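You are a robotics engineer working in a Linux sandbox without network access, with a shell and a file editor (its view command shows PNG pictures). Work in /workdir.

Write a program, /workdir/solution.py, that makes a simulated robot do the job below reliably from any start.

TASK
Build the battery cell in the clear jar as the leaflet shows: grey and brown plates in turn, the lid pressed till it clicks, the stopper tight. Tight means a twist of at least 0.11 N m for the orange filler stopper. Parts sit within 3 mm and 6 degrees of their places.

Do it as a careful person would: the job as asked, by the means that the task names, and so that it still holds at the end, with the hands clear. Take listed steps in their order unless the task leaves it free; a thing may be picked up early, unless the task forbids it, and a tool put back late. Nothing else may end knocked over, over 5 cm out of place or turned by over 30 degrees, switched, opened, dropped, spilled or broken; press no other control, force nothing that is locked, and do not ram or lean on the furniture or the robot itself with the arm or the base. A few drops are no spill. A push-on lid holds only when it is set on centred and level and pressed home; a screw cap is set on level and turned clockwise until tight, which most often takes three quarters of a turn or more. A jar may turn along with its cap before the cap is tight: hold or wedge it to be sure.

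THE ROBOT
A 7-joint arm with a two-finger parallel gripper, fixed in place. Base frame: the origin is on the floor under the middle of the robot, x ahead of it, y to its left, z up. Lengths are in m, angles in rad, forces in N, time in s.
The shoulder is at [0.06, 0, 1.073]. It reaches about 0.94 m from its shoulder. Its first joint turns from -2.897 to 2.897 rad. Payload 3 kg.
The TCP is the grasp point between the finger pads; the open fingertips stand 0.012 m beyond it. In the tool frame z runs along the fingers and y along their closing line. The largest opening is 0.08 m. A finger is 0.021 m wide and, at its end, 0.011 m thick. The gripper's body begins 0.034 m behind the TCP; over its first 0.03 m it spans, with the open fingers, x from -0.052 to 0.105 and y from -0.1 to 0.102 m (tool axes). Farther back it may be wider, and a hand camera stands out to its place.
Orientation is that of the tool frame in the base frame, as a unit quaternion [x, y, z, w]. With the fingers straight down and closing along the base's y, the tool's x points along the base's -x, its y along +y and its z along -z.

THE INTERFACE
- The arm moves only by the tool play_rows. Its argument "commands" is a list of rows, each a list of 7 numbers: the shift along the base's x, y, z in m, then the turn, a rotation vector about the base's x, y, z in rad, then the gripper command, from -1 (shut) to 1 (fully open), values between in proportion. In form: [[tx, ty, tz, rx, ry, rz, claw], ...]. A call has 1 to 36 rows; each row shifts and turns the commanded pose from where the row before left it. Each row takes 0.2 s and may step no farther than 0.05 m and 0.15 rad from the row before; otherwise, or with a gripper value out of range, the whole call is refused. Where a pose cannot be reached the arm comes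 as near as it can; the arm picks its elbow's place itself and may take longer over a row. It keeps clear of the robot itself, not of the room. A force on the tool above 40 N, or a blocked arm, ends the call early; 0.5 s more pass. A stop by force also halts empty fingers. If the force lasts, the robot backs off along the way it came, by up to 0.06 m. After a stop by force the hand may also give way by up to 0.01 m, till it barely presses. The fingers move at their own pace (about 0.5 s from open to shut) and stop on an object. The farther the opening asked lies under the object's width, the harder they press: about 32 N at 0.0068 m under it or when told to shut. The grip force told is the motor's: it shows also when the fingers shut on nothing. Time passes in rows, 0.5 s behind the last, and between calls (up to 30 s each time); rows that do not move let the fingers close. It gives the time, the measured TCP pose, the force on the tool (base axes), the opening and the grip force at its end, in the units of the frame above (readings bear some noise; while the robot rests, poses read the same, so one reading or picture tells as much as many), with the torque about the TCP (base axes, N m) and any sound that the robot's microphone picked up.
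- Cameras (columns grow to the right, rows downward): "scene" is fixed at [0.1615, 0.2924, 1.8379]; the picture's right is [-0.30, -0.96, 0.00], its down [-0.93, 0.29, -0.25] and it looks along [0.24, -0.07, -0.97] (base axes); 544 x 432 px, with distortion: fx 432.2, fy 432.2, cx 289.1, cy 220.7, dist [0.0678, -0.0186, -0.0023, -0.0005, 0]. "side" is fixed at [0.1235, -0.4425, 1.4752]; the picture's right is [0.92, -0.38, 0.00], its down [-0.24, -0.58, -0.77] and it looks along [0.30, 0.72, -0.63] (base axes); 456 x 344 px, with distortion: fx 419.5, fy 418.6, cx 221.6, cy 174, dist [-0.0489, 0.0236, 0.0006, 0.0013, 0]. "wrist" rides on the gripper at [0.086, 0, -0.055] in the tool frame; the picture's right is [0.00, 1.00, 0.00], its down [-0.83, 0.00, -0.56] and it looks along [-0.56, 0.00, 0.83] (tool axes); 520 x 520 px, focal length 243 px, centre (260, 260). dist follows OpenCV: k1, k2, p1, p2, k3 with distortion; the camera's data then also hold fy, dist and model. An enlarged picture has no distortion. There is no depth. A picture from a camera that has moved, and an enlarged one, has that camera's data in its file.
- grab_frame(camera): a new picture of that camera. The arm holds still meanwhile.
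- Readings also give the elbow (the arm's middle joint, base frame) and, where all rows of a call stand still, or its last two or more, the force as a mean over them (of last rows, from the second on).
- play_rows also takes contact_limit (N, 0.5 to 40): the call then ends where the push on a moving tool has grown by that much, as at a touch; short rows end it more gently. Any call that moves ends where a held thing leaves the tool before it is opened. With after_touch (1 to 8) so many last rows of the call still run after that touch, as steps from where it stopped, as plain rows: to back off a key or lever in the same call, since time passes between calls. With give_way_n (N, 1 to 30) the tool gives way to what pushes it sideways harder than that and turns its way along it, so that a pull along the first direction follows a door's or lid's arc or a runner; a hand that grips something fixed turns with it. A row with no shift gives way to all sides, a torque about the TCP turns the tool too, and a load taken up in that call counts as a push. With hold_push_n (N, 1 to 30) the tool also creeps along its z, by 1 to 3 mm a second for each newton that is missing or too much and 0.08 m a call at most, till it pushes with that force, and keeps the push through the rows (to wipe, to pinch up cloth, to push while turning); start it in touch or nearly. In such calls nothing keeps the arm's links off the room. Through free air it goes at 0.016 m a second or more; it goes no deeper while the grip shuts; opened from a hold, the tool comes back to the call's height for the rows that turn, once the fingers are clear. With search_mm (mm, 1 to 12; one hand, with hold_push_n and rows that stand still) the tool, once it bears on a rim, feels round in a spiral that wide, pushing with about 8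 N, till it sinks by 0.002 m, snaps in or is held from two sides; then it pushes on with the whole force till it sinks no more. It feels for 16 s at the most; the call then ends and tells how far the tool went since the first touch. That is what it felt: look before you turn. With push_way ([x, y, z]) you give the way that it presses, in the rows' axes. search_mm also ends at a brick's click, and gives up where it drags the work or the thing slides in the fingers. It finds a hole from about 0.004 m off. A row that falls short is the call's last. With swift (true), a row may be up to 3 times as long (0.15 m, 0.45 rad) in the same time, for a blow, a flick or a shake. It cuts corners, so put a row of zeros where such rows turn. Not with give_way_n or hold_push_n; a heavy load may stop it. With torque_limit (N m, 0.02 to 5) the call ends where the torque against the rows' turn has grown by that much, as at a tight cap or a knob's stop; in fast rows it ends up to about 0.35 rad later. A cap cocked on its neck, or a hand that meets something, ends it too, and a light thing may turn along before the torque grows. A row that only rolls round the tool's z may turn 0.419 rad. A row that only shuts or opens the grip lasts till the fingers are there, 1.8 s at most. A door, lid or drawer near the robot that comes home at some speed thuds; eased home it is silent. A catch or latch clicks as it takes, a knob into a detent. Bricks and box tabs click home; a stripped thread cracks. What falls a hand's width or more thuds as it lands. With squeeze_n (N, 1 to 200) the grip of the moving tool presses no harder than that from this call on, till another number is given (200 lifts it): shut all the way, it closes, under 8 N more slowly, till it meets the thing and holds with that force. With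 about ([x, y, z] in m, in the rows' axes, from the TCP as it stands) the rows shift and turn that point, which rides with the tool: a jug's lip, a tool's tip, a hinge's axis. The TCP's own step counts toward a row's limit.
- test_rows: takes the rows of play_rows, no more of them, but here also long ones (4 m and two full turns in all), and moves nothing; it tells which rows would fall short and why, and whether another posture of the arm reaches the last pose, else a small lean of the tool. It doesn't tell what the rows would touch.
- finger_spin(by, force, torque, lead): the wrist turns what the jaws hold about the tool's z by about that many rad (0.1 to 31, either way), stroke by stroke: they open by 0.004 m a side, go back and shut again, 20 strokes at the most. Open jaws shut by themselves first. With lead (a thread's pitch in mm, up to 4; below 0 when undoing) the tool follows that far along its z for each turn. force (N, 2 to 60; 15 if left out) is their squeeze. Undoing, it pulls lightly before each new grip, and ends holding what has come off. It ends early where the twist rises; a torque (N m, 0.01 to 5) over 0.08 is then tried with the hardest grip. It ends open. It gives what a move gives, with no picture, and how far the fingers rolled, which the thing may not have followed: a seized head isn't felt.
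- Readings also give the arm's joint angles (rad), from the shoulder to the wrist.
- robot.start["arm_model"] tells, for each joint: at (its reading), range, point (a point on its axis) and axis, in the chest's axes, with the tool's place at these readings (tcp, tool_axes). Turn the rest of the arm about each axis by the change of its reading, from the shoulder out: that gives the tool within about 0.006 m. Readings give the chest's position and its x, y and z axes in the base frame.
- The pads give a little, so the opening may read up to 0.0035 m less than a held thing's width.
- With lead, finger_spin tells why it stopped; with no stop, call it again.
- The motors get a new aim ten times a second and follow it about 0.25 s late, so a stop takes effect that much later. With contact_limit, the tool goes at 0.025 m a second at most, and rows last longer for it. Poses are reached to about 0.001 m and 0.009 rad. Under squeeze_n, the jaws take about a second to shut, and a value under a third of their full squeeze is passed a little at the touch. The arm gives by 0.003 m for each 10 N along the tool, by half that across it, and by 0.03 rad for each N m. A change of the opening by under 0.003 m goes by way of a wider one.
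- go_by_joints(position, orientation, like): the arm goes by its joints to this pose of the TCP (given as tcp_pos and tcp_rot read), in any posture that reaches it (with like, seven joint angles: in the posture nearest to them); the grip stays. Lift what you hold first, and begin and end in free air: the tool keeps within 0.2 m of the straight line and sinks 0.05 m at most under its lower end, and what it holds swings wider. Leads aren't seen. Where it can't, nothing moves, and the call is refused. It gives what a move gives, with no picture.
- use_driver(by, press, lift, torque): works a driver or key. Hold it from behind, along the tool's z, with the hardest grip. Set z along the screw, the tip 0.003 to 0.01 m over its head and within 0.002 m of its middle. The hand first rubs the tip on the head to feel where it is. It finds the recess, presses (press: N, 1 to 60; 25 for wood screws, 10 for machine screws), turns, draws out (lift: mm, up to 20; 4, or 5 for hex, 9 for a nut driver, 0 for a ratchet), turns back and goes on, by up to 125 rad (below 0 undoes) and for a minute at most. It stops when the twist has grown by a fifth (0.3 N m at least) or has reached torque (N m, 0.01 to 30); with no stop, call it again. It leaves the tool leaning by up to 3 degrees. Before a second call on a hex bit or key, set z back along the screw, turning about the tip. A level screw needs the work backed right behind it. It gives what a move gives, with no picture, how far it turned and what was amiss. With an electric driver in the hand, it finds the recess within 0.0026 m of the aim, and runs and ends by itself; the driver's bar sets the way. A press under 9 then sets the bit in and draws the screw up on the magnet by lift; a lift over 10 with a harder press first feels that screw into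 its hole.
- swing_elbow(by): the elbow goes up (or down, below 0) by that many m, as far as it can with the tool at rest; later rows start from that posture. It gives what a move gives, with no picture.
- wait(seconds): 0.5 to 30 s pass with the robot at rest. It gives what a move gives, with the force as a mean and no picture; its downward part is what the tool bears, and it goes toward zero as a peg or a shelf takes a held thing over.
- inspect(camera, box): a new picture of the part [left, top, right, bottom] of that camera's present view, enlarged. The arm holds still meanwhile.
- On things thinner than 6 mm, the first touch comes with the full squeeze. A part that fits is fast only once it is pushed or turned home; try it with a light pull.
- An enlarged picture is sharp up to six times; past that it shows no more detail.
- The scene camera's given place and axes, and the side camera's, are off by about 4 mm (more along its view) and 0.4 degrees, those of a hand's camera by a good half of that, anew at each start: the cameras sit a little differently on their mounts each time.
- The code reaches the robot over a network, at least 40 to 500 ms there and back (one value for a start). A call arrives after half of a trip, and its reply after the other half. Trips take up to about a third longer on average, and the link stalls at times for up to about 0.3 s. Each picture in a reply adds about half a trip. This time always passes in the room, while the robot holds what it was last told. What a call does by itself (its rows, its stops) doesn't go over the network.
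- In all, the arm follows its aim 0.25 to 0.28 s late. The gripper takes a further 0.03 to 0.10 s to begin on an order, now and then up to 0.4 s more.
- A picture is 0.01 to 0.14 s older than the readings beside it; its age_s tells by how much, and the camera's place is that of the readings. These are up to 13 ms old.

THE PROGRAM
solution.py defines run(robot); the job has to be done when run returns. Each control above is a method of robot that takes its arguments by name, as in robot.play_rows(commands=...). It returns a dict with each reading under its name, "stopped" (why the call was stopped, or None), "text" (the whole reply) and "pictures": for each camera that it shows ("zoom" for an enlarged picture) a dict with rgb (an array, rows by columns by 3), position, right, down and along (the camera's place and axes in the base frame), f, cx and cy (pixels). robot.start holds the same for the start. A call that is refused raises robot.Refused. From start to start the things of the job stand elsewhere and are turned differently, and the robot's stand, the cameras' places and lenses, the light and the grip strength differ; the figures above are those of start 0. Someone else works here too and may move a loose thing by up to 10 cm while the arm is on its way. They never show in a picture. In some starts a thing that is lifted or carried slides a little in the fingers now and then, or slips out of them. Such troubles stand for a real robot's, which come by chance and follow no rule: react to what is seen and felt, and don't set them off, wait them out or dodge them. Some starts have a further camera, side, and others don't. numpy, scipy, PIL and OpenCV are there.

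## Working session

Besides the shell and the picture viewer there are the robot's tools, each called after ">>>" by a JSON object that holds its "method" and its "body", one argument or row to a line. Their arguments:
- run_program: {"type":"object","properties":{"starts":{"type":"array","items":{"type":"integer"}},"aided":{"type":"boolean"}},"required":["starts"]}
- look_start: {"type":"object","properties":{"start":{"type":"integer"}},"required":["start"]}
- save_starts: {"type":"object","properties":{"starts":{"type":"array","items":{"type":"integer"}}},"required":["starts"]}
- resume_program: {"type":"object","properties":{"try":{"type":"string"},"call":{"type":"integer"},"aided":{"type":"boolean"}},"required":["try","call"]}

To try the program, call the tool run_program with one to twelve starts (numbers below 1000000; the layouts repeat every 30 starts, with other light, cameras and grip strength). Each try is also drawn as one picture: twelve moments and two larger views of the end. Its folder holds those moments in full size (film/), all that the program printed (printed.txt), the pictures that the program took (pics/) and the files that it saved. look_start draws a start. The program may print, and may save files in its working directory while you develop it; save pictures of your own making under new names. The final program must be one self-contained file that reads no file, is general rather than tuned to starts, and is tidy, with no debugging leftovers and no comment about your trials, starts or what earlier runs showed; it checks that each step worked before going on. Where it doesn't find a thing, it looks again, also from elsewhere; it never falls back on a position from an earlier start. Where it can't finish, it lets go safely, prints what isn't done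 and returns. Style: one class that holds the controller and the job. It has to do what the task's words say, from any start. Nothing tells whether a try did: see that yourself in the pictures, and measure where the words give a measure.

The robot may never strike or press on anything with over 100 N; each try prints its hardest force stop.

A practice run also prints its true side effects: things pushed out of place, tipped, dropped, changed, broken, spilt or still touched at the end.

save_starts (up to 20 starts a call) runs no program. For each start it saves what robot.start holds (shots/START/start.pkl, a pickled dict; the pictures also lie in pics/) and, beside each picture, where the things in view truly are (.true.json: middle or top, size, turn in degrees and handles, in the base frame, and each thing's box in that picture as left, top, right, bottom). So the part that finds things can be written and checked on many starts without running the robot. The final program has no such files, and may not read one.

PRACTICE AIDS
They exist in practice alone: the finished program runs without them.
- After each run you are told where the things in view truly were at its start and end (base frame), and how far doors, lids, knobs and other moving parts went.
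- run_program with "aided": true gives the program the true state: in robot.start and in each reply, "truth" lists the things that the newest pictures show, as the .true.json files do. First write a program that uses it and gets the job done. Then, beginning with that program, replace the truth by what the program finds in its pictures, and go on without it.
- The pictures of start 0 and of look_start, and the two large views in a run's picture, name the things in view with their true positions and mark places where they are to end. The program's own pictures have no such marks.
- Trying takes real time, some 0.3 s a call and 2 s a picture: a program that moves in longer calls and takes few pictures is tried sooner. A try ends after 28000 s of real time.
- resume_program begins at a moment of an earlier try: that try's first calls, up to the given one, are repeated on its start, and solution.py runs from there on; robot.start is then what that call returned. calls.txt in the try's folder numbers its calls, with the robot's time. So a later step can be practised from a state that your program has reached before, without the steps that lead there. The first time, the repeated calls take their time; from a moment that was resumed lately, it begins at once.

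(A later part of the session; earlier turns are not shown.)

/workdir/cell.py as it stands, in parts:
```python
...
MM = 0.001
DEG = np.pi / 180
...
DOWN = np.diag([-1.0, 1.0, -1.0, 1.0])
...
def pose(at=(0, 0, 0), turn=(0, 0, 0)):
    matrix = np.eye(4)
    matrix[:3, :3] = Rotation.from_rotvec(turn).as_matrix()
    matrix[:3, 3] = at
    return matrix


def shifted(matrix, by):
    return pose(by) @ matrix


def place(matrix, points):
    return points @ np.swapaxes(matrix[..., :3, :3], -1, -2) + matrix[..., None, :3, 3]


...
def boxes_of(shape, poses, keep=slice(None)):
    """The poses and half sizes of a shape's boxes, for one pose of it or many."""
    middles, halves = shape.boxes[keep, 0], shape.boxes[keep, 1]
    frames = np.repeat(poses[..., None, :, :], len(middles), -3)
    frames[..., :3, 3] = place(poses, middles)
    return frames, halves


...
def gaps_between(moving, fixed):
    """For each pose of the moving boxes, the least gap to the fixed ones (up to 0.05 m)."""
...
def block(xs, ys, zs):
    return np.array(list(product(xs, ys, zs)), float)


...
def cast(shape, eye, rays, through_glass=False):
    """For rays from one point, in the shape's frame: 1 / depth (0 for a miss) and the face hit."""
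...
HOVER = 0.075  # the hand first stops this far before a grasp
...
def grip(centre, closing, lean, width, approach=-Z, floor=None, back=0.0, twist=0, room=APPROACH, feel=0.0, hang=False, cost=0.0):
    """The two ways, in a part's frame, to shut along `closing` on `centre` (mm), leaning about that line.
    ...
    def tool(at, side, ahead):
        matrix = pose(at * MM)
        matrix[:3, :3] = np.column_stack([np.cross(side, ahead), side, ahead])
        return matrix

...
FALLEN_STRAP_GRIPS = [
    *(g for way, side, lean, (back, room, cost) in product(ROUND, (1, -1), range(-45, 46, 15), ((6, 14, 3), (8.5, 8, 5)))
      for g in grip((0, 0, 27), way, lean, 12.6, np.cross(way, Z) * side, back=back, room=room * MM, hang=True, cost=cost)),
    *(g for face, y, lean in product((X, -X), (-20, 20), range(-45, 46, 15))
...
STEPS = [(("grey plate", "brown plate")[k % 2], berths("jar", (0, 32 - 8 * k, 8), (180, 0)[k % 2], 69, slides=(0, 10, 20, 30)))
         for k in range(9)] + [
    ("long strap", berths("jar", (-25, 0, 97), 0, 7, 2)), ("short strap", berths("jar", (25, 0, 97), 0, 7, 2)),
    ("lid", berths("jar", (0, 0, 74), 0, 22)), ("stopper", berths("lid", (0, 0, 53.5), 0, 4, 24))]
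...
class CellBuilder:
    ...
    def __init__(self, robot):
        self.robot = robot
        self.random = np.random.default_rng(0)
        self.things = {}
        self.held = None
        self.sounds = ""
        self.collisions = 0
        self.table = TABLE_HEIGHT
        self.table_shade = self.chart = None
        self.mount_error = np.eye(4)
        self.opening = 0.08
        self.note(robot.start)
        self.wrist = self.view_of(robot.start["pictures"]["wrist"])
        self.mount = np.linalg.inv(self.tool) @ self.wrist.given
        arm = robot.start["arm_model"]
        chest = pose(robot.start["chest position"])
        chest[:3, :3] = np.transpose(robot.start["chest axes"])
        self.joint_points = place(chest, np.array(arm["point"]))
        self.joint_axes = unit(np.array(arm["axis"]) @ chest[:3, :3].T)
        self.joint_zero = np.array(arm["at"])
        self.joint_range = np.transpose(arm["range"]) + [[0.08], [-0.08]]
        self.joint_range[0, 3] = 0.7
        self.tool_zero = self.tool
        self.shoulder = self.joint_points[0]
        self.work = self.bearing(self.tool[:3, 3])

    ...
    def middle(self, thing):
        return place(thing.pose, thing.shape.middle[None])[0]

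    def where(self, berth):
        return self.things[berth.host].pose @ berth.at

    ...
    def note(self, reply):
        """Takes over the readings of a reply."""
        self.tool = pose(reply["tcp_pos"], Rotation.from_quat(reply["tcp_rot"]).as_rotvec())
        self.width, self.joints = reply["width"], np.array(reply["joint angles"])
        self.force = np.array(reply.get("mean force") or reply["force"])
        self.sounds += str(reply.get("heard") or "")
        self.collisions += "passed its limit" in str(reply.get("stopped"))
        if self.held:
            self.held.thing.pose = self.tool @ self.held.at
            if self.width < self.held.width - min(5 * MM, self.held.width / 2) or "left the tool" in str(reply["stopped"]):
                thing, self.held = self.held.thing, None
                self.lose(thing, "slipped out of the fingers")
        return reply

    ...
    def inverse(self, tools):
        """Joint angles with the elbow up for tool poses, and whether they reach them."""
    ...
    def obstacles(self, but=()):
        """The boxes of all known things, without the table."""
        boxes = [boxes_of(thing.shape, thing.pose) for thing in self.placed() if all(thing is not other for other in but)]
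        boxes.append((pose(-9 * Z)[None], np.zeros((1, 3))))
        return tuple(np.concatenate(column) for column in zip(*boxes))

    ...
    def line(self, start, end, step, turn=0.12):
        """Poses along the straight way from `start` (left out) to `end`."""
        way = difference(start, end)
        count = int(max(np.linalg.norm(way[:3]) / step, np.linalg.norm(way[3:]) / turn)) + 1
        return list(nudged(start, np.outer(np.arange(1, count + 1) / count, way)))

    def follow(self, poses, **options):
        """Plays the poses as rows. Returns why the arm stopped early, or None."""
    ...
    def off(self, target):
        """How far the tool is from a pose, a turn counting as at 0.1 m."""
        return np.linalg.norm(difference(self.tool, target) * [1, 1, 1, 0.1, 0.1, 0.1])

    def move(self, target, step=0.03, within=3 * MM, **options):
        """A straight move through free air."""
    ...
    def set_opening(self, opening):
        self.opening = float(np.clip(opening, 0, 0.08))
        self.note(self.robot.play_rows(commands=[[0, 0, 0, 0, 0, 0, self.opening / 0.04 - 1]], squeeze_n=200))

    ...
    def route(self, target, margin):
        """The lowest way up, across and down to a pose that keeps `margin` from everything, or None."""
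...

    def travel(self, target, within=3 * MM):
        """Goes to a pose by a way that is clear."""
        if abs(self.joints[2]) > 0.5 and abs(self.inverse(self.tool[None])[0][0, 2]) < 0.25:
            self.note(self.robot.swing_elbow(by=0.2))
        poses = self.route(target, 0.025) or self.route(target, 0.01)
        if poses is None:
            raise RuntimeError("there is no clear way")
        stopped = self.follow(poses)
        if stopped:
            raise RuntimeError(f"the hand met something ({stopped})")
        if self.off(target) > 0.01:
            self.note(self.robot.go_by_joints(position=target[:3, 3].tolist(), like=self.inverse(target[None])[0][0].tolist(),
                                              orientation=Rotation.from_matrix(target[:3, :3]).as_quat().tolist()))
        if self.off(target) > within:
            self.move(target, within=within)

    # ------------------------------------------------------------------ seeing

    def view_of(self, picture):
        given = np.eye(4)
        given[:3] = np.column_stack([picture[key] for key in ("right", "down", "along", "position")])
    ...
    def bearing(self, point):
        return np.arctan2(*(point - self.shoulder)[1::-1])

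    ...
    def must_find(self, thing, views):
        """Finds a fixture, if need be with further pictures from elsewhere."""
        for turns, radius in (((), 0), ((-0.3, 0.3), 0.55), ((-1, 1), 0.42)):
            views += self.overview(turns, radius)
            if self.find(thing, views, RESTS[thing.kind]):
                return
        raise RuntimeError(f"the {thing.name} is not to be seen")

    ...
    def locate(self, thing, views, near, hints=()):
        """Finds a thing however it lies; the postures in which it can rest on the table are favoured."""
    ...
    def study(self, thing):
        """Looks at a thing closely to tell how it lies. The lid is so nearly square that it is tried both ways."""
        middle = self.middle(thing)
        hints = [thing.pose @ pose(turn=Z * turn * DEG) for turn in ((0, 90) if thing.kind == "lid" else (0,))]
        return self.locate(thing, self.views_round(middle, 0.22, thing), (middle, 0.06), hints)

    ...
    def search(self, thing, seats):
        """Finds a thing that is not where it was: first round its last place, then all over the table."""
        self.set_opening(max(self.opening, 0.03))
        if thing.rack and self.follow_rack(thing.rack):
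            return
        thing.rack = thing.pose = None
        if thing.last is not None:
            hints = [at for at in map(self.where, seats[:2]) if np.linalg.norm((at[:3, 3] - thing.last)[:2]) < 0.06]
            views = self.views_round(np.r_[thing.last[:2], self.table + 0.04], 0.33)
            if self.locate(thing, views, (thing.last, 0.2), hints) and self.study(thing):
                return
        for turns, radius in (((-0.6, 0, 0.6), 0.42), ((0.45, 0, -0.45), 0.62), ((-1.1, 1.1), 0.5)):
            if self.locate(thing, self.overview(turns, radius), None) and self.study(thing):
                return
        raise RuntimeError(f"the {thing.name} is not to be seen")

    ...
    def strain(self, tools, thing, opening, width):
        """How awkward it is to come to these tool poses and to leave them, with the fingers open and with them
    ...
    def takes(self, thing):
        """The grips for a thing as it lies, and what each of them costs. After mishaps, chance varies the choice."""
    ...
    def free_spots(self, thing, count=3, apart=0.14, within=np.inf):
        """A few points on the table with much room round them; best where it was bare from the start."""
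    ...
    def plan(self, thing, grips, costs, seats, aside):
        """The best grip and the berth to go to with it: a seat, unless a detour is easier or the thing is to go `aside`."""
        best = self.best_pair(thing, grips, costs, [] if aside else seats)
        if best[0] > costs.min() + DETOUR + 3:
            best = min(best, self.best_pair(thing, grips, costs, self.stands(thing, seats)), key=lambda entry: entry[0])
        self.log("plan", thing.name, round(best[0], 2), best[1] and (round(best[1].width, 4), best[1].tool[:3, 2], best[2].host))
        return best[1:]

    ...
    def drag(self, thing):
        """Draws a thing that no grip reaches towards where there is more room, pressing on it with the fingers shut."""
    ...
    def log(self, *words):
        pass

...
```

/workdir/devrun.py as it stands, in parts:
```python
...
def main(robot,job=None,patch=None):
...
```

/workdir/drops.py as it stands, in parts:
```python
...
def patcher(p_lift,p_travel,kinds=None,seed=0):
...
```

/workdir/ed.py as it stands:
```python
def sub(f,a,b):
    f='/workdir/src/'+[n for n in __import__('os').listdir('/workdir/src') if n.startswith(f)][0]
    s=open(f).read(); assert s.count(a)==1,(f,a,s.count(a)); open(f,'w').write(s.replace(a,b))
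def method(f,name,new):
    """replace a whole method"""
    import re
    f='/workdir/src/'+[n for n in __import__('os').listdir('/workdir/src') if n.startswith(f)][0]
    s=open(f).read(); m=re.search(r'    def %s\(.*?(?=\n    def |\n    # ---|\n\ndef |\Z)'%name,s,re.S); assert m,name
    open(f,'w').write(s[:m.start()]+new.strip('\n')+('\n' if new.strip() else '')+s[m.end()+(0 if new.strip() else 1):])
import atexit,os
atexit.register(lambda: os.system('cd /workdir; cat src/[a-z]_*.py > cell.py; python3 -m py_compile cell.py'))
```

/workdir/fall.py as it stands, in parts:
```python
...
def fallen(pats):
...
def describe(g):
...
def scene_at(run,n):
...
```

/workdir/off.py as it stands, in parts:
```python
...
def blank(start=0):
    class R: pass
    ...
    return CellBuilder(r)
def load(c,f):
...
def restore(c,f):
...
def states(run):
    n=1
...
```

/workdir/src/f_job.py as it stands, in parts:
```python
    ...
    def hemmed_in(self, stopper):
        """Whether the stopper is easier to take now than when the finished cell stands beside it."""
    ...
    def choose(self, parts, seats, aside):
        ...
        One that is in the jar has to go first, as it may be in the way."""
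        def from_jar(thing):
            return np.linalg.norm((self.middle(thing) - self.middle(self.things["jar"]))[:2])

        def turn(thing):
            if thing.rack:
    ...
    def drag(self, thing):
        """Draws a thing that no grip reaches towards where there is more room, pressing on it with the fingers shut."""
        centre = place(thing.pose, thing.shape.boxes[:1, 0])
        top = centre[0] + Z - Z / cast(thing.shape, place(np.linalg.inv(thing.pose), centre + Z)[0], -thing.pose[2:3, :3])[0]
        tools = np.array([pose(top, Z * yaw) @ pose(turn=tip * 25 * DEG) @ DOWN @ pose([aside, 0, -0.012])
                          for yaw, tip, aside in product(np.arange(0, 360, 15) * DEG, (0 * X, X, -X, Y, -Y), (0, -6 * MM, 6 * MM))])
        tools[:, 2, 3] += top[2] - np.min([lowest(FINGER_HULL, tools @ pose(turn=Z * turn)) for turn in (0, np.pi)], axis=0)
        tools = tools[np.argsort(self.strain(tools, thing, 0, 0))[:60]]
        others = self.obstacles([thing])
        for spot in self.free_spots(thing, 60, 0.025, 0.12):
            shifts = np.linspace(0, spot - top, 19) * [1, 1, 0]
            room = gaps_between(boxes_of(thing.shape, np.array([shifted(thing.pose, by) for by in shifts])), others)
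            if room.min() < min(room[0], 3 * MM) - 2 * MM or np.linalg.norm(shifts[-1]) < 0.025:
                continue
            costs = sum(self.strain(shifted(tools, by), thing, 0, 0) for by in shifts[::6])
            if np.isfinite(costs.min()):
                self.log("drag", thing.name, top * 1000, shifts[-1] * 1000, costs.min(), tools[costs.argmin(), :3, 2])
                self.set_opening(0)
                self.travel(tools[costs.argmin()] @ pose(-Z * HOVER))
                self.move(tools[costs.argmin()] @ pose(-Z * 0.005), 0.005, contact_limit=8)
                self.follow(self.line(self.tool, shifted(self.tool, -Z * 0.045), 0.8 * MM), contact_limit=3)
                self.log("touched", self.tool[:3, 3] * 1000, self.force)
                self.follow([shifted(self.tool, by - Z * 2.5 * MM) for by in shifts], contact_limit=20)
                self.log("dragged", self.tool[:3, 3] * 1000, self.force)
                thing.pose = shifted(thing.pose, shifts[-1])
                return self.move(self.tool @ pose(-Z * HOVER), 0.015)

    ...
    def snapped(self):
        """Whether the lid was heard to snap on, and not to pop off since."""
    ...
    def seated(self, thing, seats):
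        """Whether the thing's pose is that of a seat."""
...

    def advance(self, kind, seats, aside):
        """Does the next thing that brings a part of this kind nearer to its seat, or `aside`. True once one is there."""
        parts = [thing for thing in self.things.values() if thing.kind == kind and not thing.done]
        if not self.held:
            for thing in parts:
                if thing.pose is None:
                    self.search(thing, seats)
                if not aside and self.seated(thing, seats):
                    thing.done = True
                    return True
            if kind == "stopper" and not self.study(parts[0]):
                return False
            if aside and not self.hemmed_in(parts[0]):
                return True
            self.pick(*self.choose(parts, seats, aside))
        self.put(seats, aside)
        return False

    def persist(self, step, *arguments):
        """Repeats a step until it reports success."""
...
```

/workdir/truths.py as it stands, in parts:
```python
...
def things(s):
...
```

```bash
cd /workdir; python3 - <<'E'
import glob,re
for f in sorted(glob.glob('runs/0[34]*_start*/log.txt')+glob.glob('runs/02[5-9]*_start*/log.txt')):
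    L=[l for l in open(f) if 'cand' not in l and 'find ' not in l]
    for i,l in enumerate(L):
        if re.search(r'grip \w+ strap',l):
            n=0
            for j in range(i+1,min(i+16,len(L))):
                if re.search(r'held \w+ strap \[[^\]]*,[^\]]*,',L[j]): n+=1
                if 'plan' in L[j] or 'Trying' in L[j]: break
            if n: print(f[5:-8],l.split('grip')[1][:20],n,L[j].strip()[-80:])
E
sed -n '/INJECT long/,$p' runs/041_start189/log.txt | grep -v "cand\|find " | sed -n '5,28p' | cut -c1-160
```

```text
025_start33  short strap 0.0129  1 [138|1035] plan short strap 0.67 (0.0129, array([-0., -0., -1.]), 'jar')
025_start47  long strap 0.0124 [ 1 [132|1064] plan long strap 1.08 (0.0124, array([ 0.3, -0. , -1. ]), 'jar')
026_start66  short strap 0.0125  1 [194|1576] plan short strap 0.49 (0.0125, array([-0.,  0., -1.]), 'jar')
028_start71  short strap 0.0123  1 [68|353] plan short strap 0.65 (0.0123, array([-0., -0., -1.]), 'jar')
029_start92  long strap 0.0124 [ 1 [63|349] plan long strap 0.5 (0.0124, array([-0.,  0., -1.]), 'jar')
029_start97  short strap 0.0123  1 [68|340] plan short strap 0.74 (0.0123, array([-0.,  0., -1.]), 'jar')
030_start101  short strap 0.0122  1 [80|479] plan short strap 0.41 (0.0122, array([ 0., -0., -1.]), 'jar')
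030_start106  long strap 0.0122 [ 4 [102|616] plan long strap 7.35 (0.0122, array([ 0.8,  0. , -0.6]), 'jar')
034_start126  short strap 0.0123  1 [68|352] plan short strap 0.5 (0.0123, array([ 0., -0., -1.]), 'jar')
034_start129  short strap 0.012 [ 1 [76|407] plan short strap 0.62 (0.012, array([ 0., -0., -1.]), 'jar')
035_start125  short strap 0.012 [ 1 [68|388] plan short strap 0.55 (0.012, array([ 0.,  0., -1.]), 'jar')
035_start131  short strap 0.0123  1 [68|384] plan short strap 0.61 (0.0123, array([ 0., -0., -1.]), 'jar')
035_start155  short strap 0.0122  1 [68|358] plan short strap 0.54 (0.0122, array([ 0., -0., -1.]), 'jar')
036_start156  short strap 0.0123  1 [76|468] plan short strap 0.6 (0.0123, array([-0., -0., -1.]), 'jar')
036_start157  short strap 0.0123  1 [84|458] plan short strap 0.74 (0.0123, array([-0.,  0., -1.]), 'jar')
036_start159  short strap 0.0124  1 [100|556] plan short strap 0.75 (0.0124, array([ 0., -0., -1.]), 'jar')
036_start168  short strap 0.0123  4 [92|567] plan short strap 23.84 (0.0123, array([ 1.,  0., -0.]), 'jar')
038_start187  short strap 0.0123  4 [93|534] plan short strap 32.04 (0.0123, array([ 1. , -0. ,  0.2]), 'jar')
038_start191  long strap 0.0125 [ 1 [63|376] plan long strap 0.93 (0.0125, array([-0., -0., -1.]), 'jar')
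038_start191  short strap 0.0123  1 [69|409] plan short strap 0.52 (0.0123, array([ 0., -0., -1.]), 'jar')
038_start197  short strap 0.0123  4 [96|566] plan short strap 24.62 (0.0123, array([1., 0., 0.]), 'jar')
040_start101  long strap 0.0127 [ 1 [71|555] plan lid 29.23 (0.0236, array([ 0.2,  0.6, -0.8]), 'base')
041_start189  long strap 0.012 [- 4 [97|564] plan long strap 46.38 (0.012, array([1., 0., 0.]), 'base')
041_start189  long strap 0.0119 [ 4 [110|655] plan long strap 46.78 (0.0119, array([ 1. ,  0. , -0.2]), 'base')
041_start189  long strap 0.0121 [ 4 [123|737] plan long strap 46.38 (0.0121, array([ 1. , -0. ,  0.2]), 'base')
041_start189  long strap 0.012 [  4 [136|814] plan long strap 46.55 (0.012, array([ 1. , -0. ,  0.2]), 'base')
041_start189  long strap 0.0121 [ 4 [149|894] plan long strap 6.16 (0.0121, array([ 0.7,  0. , -0.7]), 'jar')
041_start189  short strap 0.0123  1 [167|990] plan short strap 0.52 (0.0123, array([ 0., -0., -1.]), 'jar')
041_start189  short strap 0.0122  1 [177|1037] plan short strap 0.73 (0.0122, array([ 0., -0., -1.]), 'jar')
041_start194  long strap 0.0125 [ 4 [94|569] plan long strap 9.98 (0.0125, array([ 0.9, -0. , -0.4]), 'jar')
041_start194  short strap 0.0121  4 [116|719] plan short strap 13.1 (0.0121, array([-1. , -0. , -0.3]), 'jar')
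041_start199  long strap 0.0121 [ 4 [82|516] plan long strap 47.04 (0.0121, array([ 0.9, -0. , -0.3]), 'base')
041_start199  long strap 0.0123 [ 4 [95|604] plan long strap 6.18 (0.0123, array([ 0.8, -0. , -0.6]), 'jar')
[78|431] plan long strap 5.54 (0.0126, array([-0., -0., -1.]), 'jar')
[79|441] confirm long strap 0.69 0.91 [-0.6  0.1  0.1  0.3 -0.  -0.1]
[80|444] confirm long strap 0.42 0.8 [ 0.   0.1  0.3 -0.1  0.2  0. ]
[80|447] grip long strap 0.0268 [-1.2 -1.   5.7 -0.2  0.2 -0.1]
Trying again, as the long strap is not between the fingers.
[86|483] plan long strap 7.46 (0.0126, array([-0., -0., -1.]), 'jar')
[87|492] confirm long strap 0.63 0.84 [-0.8 -0.3 -0.7  1.3 -1.  -0.2]
[88|496] confirm long strap 0.59 0.65 [-0.5  0.1 -0.   0.3 -0.5 -0.1]
[88|501] grip long strap 0.012 [-0.7  0.7  0.4  0.1 -0.4 -0.2]
[89|502] held long strap [0.74, 0.7] 0.79 [-0.4  0.  -1.  -0.1 -2.  -0.3]
[90|522] held long strap [0.03, -0.17, 0.72, 0.72, 0.56, 0.72] 0.73 [-26.5  -0.3 -29.8  -0.  -93.1   0.4]
[91|522] held long strap [0.69, 0.62] 0.71 [ 0.1  0.  -0.1  0.   0.   0.1]
[92|537] held long strap [0.05, -0.16, 0.69, 0.69, 0.7, 0.7] 0.68 [-26.5  -0.1 -30.8  -0.  -92.9  -0. ]
[93|537] held long strap [0.67, 0.61] 0.69 [-0.1  0.1 -0.   0.  -0.1  0.1]
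[94|550] held long strap [0.03, -0.17, 0.7, 0.7, 0.7, 0.7] 0.69 [-26.5  -0.1 -30.3  -0.2 -92.8  -0. ]
[95|550] held long strap [0.67, 0.6] 0.66 [ 0.   0.1 -0.1 -0.  -0.   0.1]
[96|564] held long strap [0.05, -0.32, 0.69, 0.69, 0.58, 0.7] 0.68 [-26.3  -0.1 -30.7  -0.  -92.6  -0.1]
[97|564] held long strap [0.68, 0.62] 0.7 [-0.1  0.1  0.  -0.1 -0.   0.1]
[97|564] plan long strap 46.38 (0.012, array([1., 0., 0.]), 'base')
[98|571] held long strap [0.7, 0.65] 0.72 [-0.1  0.   0.2  0.   0.2  0.1]
[98|575] lower long strap 6 -0.8 [0.  0.7 2.3] thud
[99|579] confirm long strap 0.63 0.63 [ 0.4 -1.  -1.4 -0.3 -0.2  0.1]
[99|579] plan long strap 4.81 (0.0126, array([-0., -0., -1.]), 'jar')
[100|587] confirm long strap 0.61 0.87 [-0.2 -0.2 -0.7 -1.1  0.2  0.1]
```

```bash
cd /workdir; cat > /tmp/e.py <<'E'
from ed import *
sub('b','''for g in grip((0, 0, 27), way, lean, 12.6, np.cross(way, Z) * side, back=back, room=room * MM, hang=True, cost=cost)),''',
'''for g in grip((0, 0, 25), way, lean, 12.6, np.cross(way, Z) * side, back=back, room=room * MM, cost=cost)),''')
sub('b','((6, 14, 3), (8.5, 8, 5)))','((6, 14, 3), (8, 11, 3), (8.5, 8, 5)))')
sub('f','''pose(turn=tip * 25 * DEG)''','''pose(turn=tip * DEG)''')
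sub('f','''product(np.arange(0, 360, 15) * DEG, (0 * X, X, -X, Y, -Y), (0, -6 * MM, 6 * MM))])''','''product(np.arange(0, 360, 15) * DEG, tips, (0, -6 * MM, 6 * MM))])''')
sub('f','''        tools = np.array([pose(top, Z * yaw)''','''        tips = [25 * X, -25 * X] + [lean * Y for lean in (0, 25, -25, 45, -45)]
        tools = np.array([pose(top, Z * yaw)''')
sub('c','''        self.collisions = 0
''','''        self.collisions = 0
        self.shaken = False
''')
sub('c','''                thing, self.held = self.held.thing, None
''','''                thing, self.held, self.shaken = self.held.thing, None, True
''')
sub('f','''    def advance(self, kind, seats, aside):
        """Does the next thing that brings a part of this kind nearer to its seat, or `aside`. True once one is there."""
        parts = [thing for thing in self.things.values() if thing.kind == kind and not thing.done]
        if not self.held:
            for thing in parts:
                if thing.pose is None:
                    self.search(thing, seats)
''','''    def strap_knocked_off(self):
        """After a fall, looks whether the straps are still on, unless the lid covers them."""
        straps = [(self.things[kind], seats) for kind, seats in STEPS if "strap" in kind and self.things[kind].done]
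        if self.shaken and self.from_jar(self.things["lid"]) > 0.06:
            for strap, seats in straps:
                strap.last = self.middle(strap)
                strap.done = self.study(strap) and self.seated(strap, seats)
        self.shaken = False
        return not all(strap.done for strap, _ in straps)

    def advance(self, kind, seats, aside):
        """Does the next thing that brings a part of this kind nearer to its seat, or `aside`.
        True once one is there, or if an earlier step has to be done again."""
        parts = [thing for thing in self.things.values() if thing.kind == kind and not thing.done]
        if not self.held:
            for thing in parts:
                if thing.pose is None:
                    self.search(thing, seats)
                if self.strap_knocked_off():
                    return True
''')
sub('f','''        def from_jar(thing):
            return np.linalg.norm((self.middle(thing) - self.middle(self.things["jar"]))[:2])

''','')
s=open('/workdir/src/f_job.py').read(); s=s.replace(' from_jar(thing)',' self.from_jar(thing)'); open('/workdir/src/f_job.py','w').write(s)
sub('c','''    def where(self, berth):''','''    def from_jar(self, thing):
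        """How far a thing is from the jar's axis; 0 while its place isn't known."""
        return 0 if thing.pose is None else np.linalg.norm((self.middle(thing) - self.middle(self.things["jar"]))[:2])

    def where(self, berth):''')
method('f','run','''
    def pending(self):
        """The steps that are still to do."""
        steps = list(STEPS)
        for thing in self.things.values():
            if thing.done:
                del steps[[kind for kind, _ in steps].index(thing.kind)]
        return steps

    def run(self):
        try:
            self.persist(self.survey)
            while self.pending():
                if not self.snapped() and self.hemmed_in(self.things["stopper"]):
                    self.persist(self.advance, *STEPS[-1], True)
                self.persist(self.advance, *self.pending()[0], False)
            self.persist(self.tighten)
            print("The cell is built.")
        except RuntimeError as trouble:
            to_do = [f"the {kind}" for kind, _ in self.pending()] + ["tightening the stopper"]
            print(f"Giving up, as {trouble}. Not done: {', '.join(to_do)}.")
        try:
            self.persist(self.withdraw)
        except RuntimeError as trouble:
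            print(f"The hand could not be cleared, as {trouble}.")
''')
E
python3 - < /tmp/e.py; grep -n "from_jar\|self.middle(self.things\[\"jar\"\])" src/*.py; tail -8 src/f_job.py
```

```text
src/c_init.py:44:    def from_jar(self, thing):
src/c_init.py:46:        return 0 if thing.pose is None else np.linalg.norm((self.middle(thing) - self.middle(self.things["jar"]))[:2])
src/e_find.py:148:        if stopper.pose is not None and np.linalg.norm(self.middle(stopper) - self.middle(self.things["jar"])) < 0.14:
src/f_job.py:59:        if stopper.pose is None or np.linalg.norm(self.middle(stopper) - self.middle(self.things["jar"])) > 0.2:
src/f_job.py:115:            return thing.losses if self.from_jar(thing) > 0.07 else -1
src/f_job.py:121:            if self.from_jar(thing) < 0.045:
src/f_job.py:127:        if self.from_jar(thing) > 0.07 and not thing.rack and thing.losses > 2:
src/f_job.py:356:        if self.shaken and self.from_jar(self.things["lid"]) > 0.06:
        try:
            self.persist(self.withdraw)
        except RuntimeError as trouble:
            print(f"The hand could not be cleared, as {trouble}.")


def run(robot):
    CellBuilder(robot).run()
```

```bash
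cd /workdir; grep -n "no way" -B4 runs/041_start198/log.txt | grep -v cand | cut -c1-130 | sed -n 1,24p; grep -n "go_by" -B3 -A2 runs/041_start198/calls.txt | head -20; cat > /tmp/t.py <<'E'
from fall import *
c=blank(193)
views=[restore(c,f'runs/041_start193/v{n}.pkl') for n in (86,87,88)]
restore(c,'runs/041_start193/v89.pkl')
t=c.things['long strap']; c.log=print; seats=dict(STEPS)['long strap']; last=c.middle(t)
print(c.locate(t,views,(last,.06),[t.pose]), t.pose is not None and c.middle(t))
print(c.locate(t,views,(last,.2),[c.where(s) for s in seats]), t.pose is not None and c.middle(t))
E
python3 - < /tmp/t.py | grep -v "cand.*False"
```

```text
419-[108|608] find long strap False [] 0
420-[108|608] find long strap False [] 0
421:Trying again, as it found no way there; nothing moved.
--
533-[127|725] find long strap False [] 0
535-[127|725] find long strap False [] 0
536:Trying again, as it found no way there; nothing moved.
--
641-[146|842] find long strap True [] 0
643-[146|842] find long strap False [] 0
644-[146|842] find long strap False [] 0
645:Trying again, as it found no way there; nothing moved.
--
865-[183|1059] find long strap False [] 0
868-[183|1059] find long strap False [] 0
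869:Trying again, as it found no way there; nothing moved.
--
1207-[238|1400] find long strap False [] 0
1208:Trying again, as it found no way there; nothing moved.
--
1301-[254|1505] find long strap False [] 0
1302:Trying again, as it found no way there; nothing moved.
--
1399-[270|1609] find long strap False [] 0
  cand long strap [509.87 326.53 863.07] -0.12 0.23 0.64 True
  cand long strap [526.51 372.84 754.7 ] 0.23 0.43 0.74 True
  cand long strap [523.71 373.17 761.77] 0.25 0.45 0.68 True
  cand long strap [525.33 370.93 765.92] 0.19 0.41 0.66 True
find long strap True [38.06 34.28 30.44] [523.71 373.17 761.77]
  cand long strap [526.16 381.46 758.29] 0.13 0.23 0.59 True
  cand long strap [528.21 386.5  757.27] 0.14 0.23 0.65 True
  cand long strap [528.2  386.44 757.3 ] 0.16 0.23 0.66 True
  cand long strap [527.73 393.88 757.56] 0.05 0.26 0.64 True
  cand long strap [528.17 386.51 757.23] 0.15 0.23 0.66 True
  cand long strap [527.85 375.25 757.04] 0.09 0.2 0.0 True
find long strap False [] 0
  cand long strap [527.08 374.8  752.1 ] 0.21 0.42 0.73 True
find long strap False [35.] [527.08 374.8  752.1 ]
True [0.52 0.37 0.76]
  cand long strap [506.77 322.4  872.15] -0.17 0.21 0.59 True
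  cand long strap [509.35 327.4  866.62] -0.14 0.22 0.63 True
  cand long strap [526.86 374.3  753.01] 0.2 0.44 0.75 True
  cand long strap [527.91 391.56 752.44] 0.24 0.55 0.76 True
  cand long strap [532.1  306.56 820.77] 0.14 0.47 0.8 True
  cand long strap [526.37 369.02 766.07] 0.14 0.4 0.61 True
  cand long strap [527.8  391.61 752.92] 0.24 0.55 0.74 True
  cand long strap [525.08 368.23 763.52] 0.19 0.45 0.68 True
  cand long strap [516.25 288.75 842.57] 0.0 0.41 0.71 True
find long strap True [44.85 44.03 32.54 31.28] [527.91 391.56 752.44]
  cand long strap [528.21 386.47 757.29] 0.14 0.23 0.65 True
  cand long strap [528.26 386.51 757.3 ] 0.17 0.24 0.66 True
  cand long strap [528.24 386.5  757.29] 0.15 0.23 0.65 True
find long strap False [] 0
  cand long strap [527.19 374.57 751.39] 0.22 0.42 0.73 True
  cand long strap [529.23 398.82 752.3 ] 0.24 0.43 0.77 True
  cand long strap [536.62 383.65 749.91] 0.13 0.34 0.68 True
find long strap False [36.57 33.17] [529.23 398.82 752.3 ]
True [0.53 0.39 0.75]
```

```bash
cd /workdir; cat > /tmp/t.py <<'E'
from fall import *
c=blank(198)
for n in range(102,113):
    restore(c,f'runs/041_start198/v{n}.pkl'); print(n,c.tool[:3,3],round(c.bearing(c.tool[:3,3]),2),c.tool[:3,2],c.inverse(c.tool[None])[0][0])
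print([(k,c.middle(t)) for k,t in c.things.items() if t.pose is not None and 'plate' not in k])
E
python3 - < /tmp/t.py; awk '$2>590 && $2<650' runs/041_start198/calls.txt | tr '\n' ';'; sed -n 380,425p runs/041_start198/log.txt | grep -v cand | cut -c1-120
```

```text
102 [0.29 0.73 0.9 ] 1.27 [-0.  0. -1.] [ 1.27  0.87  0.    1.19  0.01  1.08 -1.01]
103 [-0.02  0.62  1.14] 1.71 [ 0.   -0.01 -1.  ] [ 1.71  0.19 -0.    1.63 -0.    1.32  0.  ]
104 [0.25 0.59 1.14] 1.26 [-0.  0. -1.] [ 1.26  0.19  0.    1.63  0.    1.32 -0.  ]
105 [0.49 0.45 1.14] 0.81 [ 0. -0. -1.] [ 0.81  0.19 -0.    1.63 -0.    1.31  0.  ]
106 [0.22 0.74 0.9 ] 1.36 [ 0.  0. -1.] [ 1.36  0.87 -0.    1.2  -0.    1.07  1.01]
107 [0.25 0.72 0.9 ] 1.31 [ 0.    0.01 -1.  ] [ 1.31  0.79 -0.    1.34 -0.    1.01 -0.  ]
108 [0.28 0.73 0.9 ] 1.27 [ 0. -0. -1.] [ 1.27  0.88 -0.    1.19 -0.    1.08 -1.  ]
109 [0.55 0.08 1.14] 0.16 [ 0. -0. -1.] [ 0.16 -0.19  0.    2.09 -0.    1.23  0.  ]
110 [0.17 0.71 1.  ] 1.42 [-0.    0.01 -1.  ] [1.42 0.6  0.   1.4  0.   1.14 1.07]
111 [0.23 0.65 1.  ] 1.31 [ 0. -0. -1.] [ 1.31  0.44 -0.    1.65 -0.    1.05  0.01]
112 [0.33 0.67 1.  ] 1.19 [ 0. -0. -1.] [ 1.19  0.6  -0.    1.39 -0.    1.15 -1.07]
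[('leaflet', array([0.43, 0.88, 0.87])), ('brown rack', array([0.46, 0.44, 0.75])), ('grey rack', array([0.12, 0.79, 0.75])), ('base', array([0.25, 0.61, 0.79])), ('jar', array([0.25, 0.61, 0.79])), ('lid', array([0.29, 0.75, 0.77])), ('stopper', array([0.55, 0.58, 0.75])), ('rest', array([0.41, 0.65, 0.75])), ('short strap', array([0.35, 0.34, 0.76]))]
274 600.7 s play_rows;275 600.8 s inspect;276 604.0 s play_rows;277 604.2 s inspect;278 607.5 s play_rows;279 607.6 s inspect;280 617.7 s play_rows;281 617.8 s grab_frame;282 626.3 s play_rows;283 627.2 s play_rows;284 628.2 s play_rows;285 629.3 s swing_elbow;286 634.0 s play_rows;287 634.1 s grab_frame;288 635.4 s swing_elbow;289 638.5 s play_rows;290 638.7 s grab_frame;291 641.9 s play_rows;292 642.1 s grab_frame;[102|575] find long strap False [] 0
[102|575] find long strap False [] 0
[105|590] find long strap True [62.8 53.3 50.  48.3 30.4 29.5 29.2] [258.9 755.3 769.3]
[105|590] find long strap False [] 0
[105|590] find long strap False [] 0
[108|608] find long strap True [] 0
[108|608] find long strap False [] 0
[108|608] find long strap False [] 0
Trying again, as it found no way there; nothing moved.
```

```bash
cd /workdir; grep -c "go_by" runs/03[4-9]*/calls.txt runs/04*/calls.txt | grep -v ":0" | tr '\n' ' '; cat > /tmp/e.py <<'E'
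from ed import *
method('c','travel','''
    def travel(self, target, within=3 * MM):
        """Goes to a pose by a way that is clear. If the arm's own choice of posture leaves it short twice, by its joints."""
        for _ in range(2):
            if abs(self.joints[2]) > 0.5 and abs(self.inverse(self.tool[None])[0][0, 2]) < 0.25:
                self.note(self.robot.swing_elbow(by=0.2))
            poses = self.route(target, 0.025) or self.route(target, 0.01)
            if poses is None:
                raise RuntimeError("there is no clear way")
            stopped = self.follow(poses)
            if stopped:
                raise RuntimeError(f"the hand met something ({stopped})")
            if self.off(target) < 0.01:
                break
        else:
            self.note(self.robot.go_by_joints(position=target[:3, 3].tolist(), like=self.inverse(target[None])[0][0].tolist(),
                                              orientation=Rotation.from_matrix(target[:3, :3]).as_quat().tolist()))
        if self.off(target) > within:
            self.move(target, within=within)
''')
sub('e','((-1.1, 1.1), 0.5)','((-1.1, 0, 1.1), 0.5)')
sub('e','((-1, 1), 0.42)','((-1, 0, 1), 0.42)')
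sub('e','if stopper.pose is not None and np.linalg.norm(self.middle(stopper) - self.middle(self.things["jar"])) < 0.14:','if 0 < self.from_jar(stopper) < 0.135:')
sub('f','if stopper.pose is None or np.linalg.norm(self.middle(stopper) - self.middle(self.things["jar"])) > 0.2:','if not 0 < self.from_jar(stopper) < 0.2:')
E
python3 - < /tmp/e.py; cat > /tmp/t2.py <<'E'
from fall import *
import time
class Stop(Exception): pass
def stop(*a): raise Stop
for run,name in [('041_start187','long strap'),('038_start193','long strap'),('038_start194','long strap')]:
    ns=[k for k,s in states(run) if name in s['things'] and s['things'][name][1] is not None]
    c=scene_at(run,ns[-1]); t=c.things[name]
    if run[2]=='8': t.pose=pickle.load(open(f'/tmp/pose_{run}.pkl','rb'))
    if run=='038_start194': c.things['lid'].pose=shifted(c.things['lid'].pose,[.016,.005,0])
    c.log=print; c.set_opening=stop; t0=time.time()
    grips,costs=c.takes(t); k=costs.argmin(); print(run,np.isfinite(costs).sum(),costs[k],describe(grips[k]),time.time()-t0)
    try: c.drag(t); print('none')
    except Stop: pass
for run,n,name in fallen(['041','038','036']):
    if 'strap' not in name: continue
    c=scene_at(run,n); t=c.things[name]; grips,costs=c.takes(t); c.log=lambda *a: print(run,n,t.pose[2,:3].round(1),np.isfinite(costs).sum(),*a)
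    if np.isfinite(costs.min()): c.plan(t,grips,costs,dict(STEPS)[name],False)
E
python3 - < /tmp/t2.py
```

```text
041_start187 0 inf w22 c[0, 0, 6] a[0.0, -0.5, -0.9] 0.2003037929534912
none
038_start193 0 inf w22 c[0, 0, 6] a[0.0, -0.5, -0.9] 0.04303121566772461
drag long strap [585.26 404.63 760.6 ] [-105.26   15.37   -0.  ] 4.501031825794396 [ 0.11 -0.41 -0.91]
038_start194 7 5.793202741217733 w13 c[0, 0, 25] a[1.0, -0.3, 0.0] 0.07184672355651855
drag long strap [238.59 688.02 761.25] [-58.59 -88.02  -0.  ] 6.716739645849414 [ 0.41  0.11 -0.91]
036_start168 82 [-1.  0.  0.] 20 plan short strap 18.94 (0.0126, array([ 0.97, -0.  , -0.26]), 'jar')
038_start187 83 [-1. -0. -0.] 50 plan short strap 12.49 (0.0126, array([ 0.71, -0.  , -0.71]), 'jar')
038_start197 86 [-1.  0.  0.] 39 plan short strap 13.87 (0.0126, array([ 0.87, -0.  , -0.5 ]), 'jar')
041_start189 79 [-1. -0. -0.] 9 plan long strap 29.0 (0.0126, array([0.97, 0.26, 0.  ]), 'jar')
041_start189 100 [-1.  0.  0.] 52 plan long strap 12.48 (0.0126, array([ 0.71, -0.  , -0.71]), 'jar')
041_start189 113 [-1. -0. -0.] 42 plan long strap 13.85 (0.0126, array([ 0.87, -0.  , -0.5 ]), 'jar')
041_start189 126 [-1. -0. -0.] 56 plan long strap 13.8 (0.0126, array([ 0.87, -0.  , -0.5 ]), 'jar')
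041_start189 139 [-1. -0. -0.] 49 plan long strap 13.53 (0.0126, array([ 0.71, -0.  , -0.71]), 'jar')
041_start194 84 [-1. -0. -0.] 18 plan long strap 15.5 (0.0126, array([ 0.87, -0.  , -0.5 ]), 'jar')
041_start194 106 [ 1.   0.  -0.2] 6 plan short strap 21.98 (0.0126, array([-0.97,  0.  , -0.26]), 'jar')
041_start199 72 [-1.  0. -0.] 49 plan long strap 14.11 (0.0126, array([ 0.87, -0.  , -0.5 ]), 'jar')
041_start199 85 [-1.  0. -0.] 50 plan long strap 12.37 (0.0126, array([ 0.71, -0.  , -0.71]), 'jar')
041_start199 122 [0.  0.8 0.5] 13 plan short strap 3.77 (0.0126, array([ 0.13, -0.48, -0.87]), 'jar')
```

```bash
cd /workdir; cat > /tmp/e.py <<'E'
from ed import *
method('f','drag','''
    def drag(self, thing):
        """Draws a thing that no grip reaches towards where there is more room, pressing on it with the fingers shut."""
        centre, half = thing.shape.boxes[0]
        eye = centre + thing.pose[2, :3]
        rays = centre + half * np.vstack([0 * X, block(*[(-0.7, 0.7)] * 3)]) - eye
        tops = place(thing.pose, eye + rays / cast(thing.shape, eye, rays)[0][:, None])
        tips = [25 * X, -25 * X] + [lean * Y for lean in (0, 25, -25, 45, -45)]
        tools = np.array([pose(top, Z * yaw * DEG) @ pose(turn=tip * DEG) @ DOWN @ pose(-Z * 0.012)
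                          for top, yaw, tip in product(tops, range(0, 360, 15), tips)])
        tools[:, 2, 3] += 12 * MM * np.linalg.norm(tools[:, :2, 2], axis=1)
        off_centre = 3 * (np.arange(len(tools)) >= len(tools) / len(tops))
        tools = tools[np.argsort(self.strain(tools, thing, 0, 0) + off_centre)[:25]]
        for spot in self.free_spots(thing, 60, 0.025, 0.12):
            shifts = np.linspace(0, spot - tops[0], 19) * [1, 1, 0]
            room = gaps_between(boxes_of(thing.shape, np.array([shifted(thing.pose, by) for by in shifts])), self.obstacles([thing]))
            if room.min() < min(room[0], 3 * MM) - 2 * MM or np.linalg.norm(shifts[-1]) < 0.025:
                continue
            clear = np.isfinite(sum(self.strain(shifted(tools, by), thing, 0, 0) for by in shifts[::6]))
            if clear.any():
                tool = tools[clear.argmax()]
                self.log("drag", thing.name, tool[:3, 3] * 1000, shifts[-1] * 1000, tool[:3, 2])
                self.set_opening(0)
                self.travel(tool @ pose(-Z * HOVER))
                self.move(shifted(tool, Z * 0.005), 0.005, contact_limit=8)
                self.follow(self.line(self.tool, shifted(self.tool, -Z * 0.045), 0.8 * MM), contact_limit=3)
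                self.follow([shifted(self.tool, by - Z * 2.5 * MM) for by in shifts], contact_limit=20)
                self.log("dragged", self.tool[:3, 3] * 1000, self.force)
                thing.pose = shifted(thing.pose, shifts[-1])
                return self.move(shifted(self.tool, Z * HOVER), 0.015)
''')
E
python3 - < /tmp/e.py; python3 - < /tmp/t2.py 2>&1 | head -6
```

```text
041_start187 0 inf w22 c[0, 0, 6] a[0.0, -0.5, -0.9] 0.2014777660369873
none
038_start193 0 inf w22 c[0, 0, 6] a[0.0, -0.5, -0.9] 0.042615652084350586
drag long strap [583.95 409.53 776.55] [-105.26   15.37   -0.  ] [ 0.11 -0.41 -0.91]
038_start194 7 5.793202741217733 w13 c[0, 0, 25] a[1.0, -0.3, 0.0] 0.07174801826477051
drag long strap [234.97 713.17 773.25] [-58.59 -88.02  -0.  ] [ 0.  0. -1.]
```

```bash
cd /workdir; cat > /tmp/t3.py <<'E'
from fall import *
run,name='041_start187','long strap'
ns=[k for k,s in states(run) if name in s['things'] and s['things'][name][1] is not None]
c=scene_at(run,ns[-1]); thing=t=c.things[name]
print(c.middle(t),t.pose[:3,1],len(c.free_spots(t,60,.025,.12)))
centre, half = thing.shape.boxes[0]
pts=place(t.pose,centre + half * np.vstack([0 * X, block(*[(-0.7, 0.7)] * 3)])); print(np.linalg.norm((pts-c.shoulder)[:,:2],axis=1)*1e3)
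print(np.linalg.norm((c.chart[0]-c.middle(t))[:,:2],axis=1).min())
E
python3 - < /tmp/t3.py
```

```text
[-0.18  0.87  0.76] [-0.76 -0.65  0.  ] 0
[902.48 906.53 906.53 885.05 885.05 920.35 920.35 899.21 899.21]
0.12139935333335661
```

```bash
cd /workdir; cat > /tmp/e.py <<'E'
from ed import *
sub('f','60, 0.025, 0.12)','90, 0.025, 0.16)')
E
python3 - < /tmp/e.py; python3 - < /tmp/t2.py 2>&1 | head -6; cat > solution.py <<'E'
import sys; sys.path.insert(0,'/workdir'); import devrun, drops
def run(robot): devrun.main(robot,patch=drops.patcher(0.0,0.85,('long strap','short strap','lid'),5))
E
```

```text
041_start187 0 inf w22 c[0, 0, 6] a[0.0, -0.5, -0.9] 0.20674705505371094
drag long strap [-179.79  861.34  791.31] [121.99 -89.53  -0.  ] [-0.18  0.68 -0.71]
038_start193 0 inf w22 c[0, 0, 6] a[0.0, -0.5, -0.9] 0.04434394836425781
drag long strap [583.95 409.53 776.55] [-125.26   15.37   -0.  ] [ 0.11 -0.41 -0.91]
038_start194 7 5.793202741217733 w13 c[0, 0, 25] a[1.0, -0.3, 0.0] 0.07292628288269043
drag long strap [234.97 713.17 773.25] [ -78.59 -108.02   -0.  ] [ 0.  0. -1.]
```

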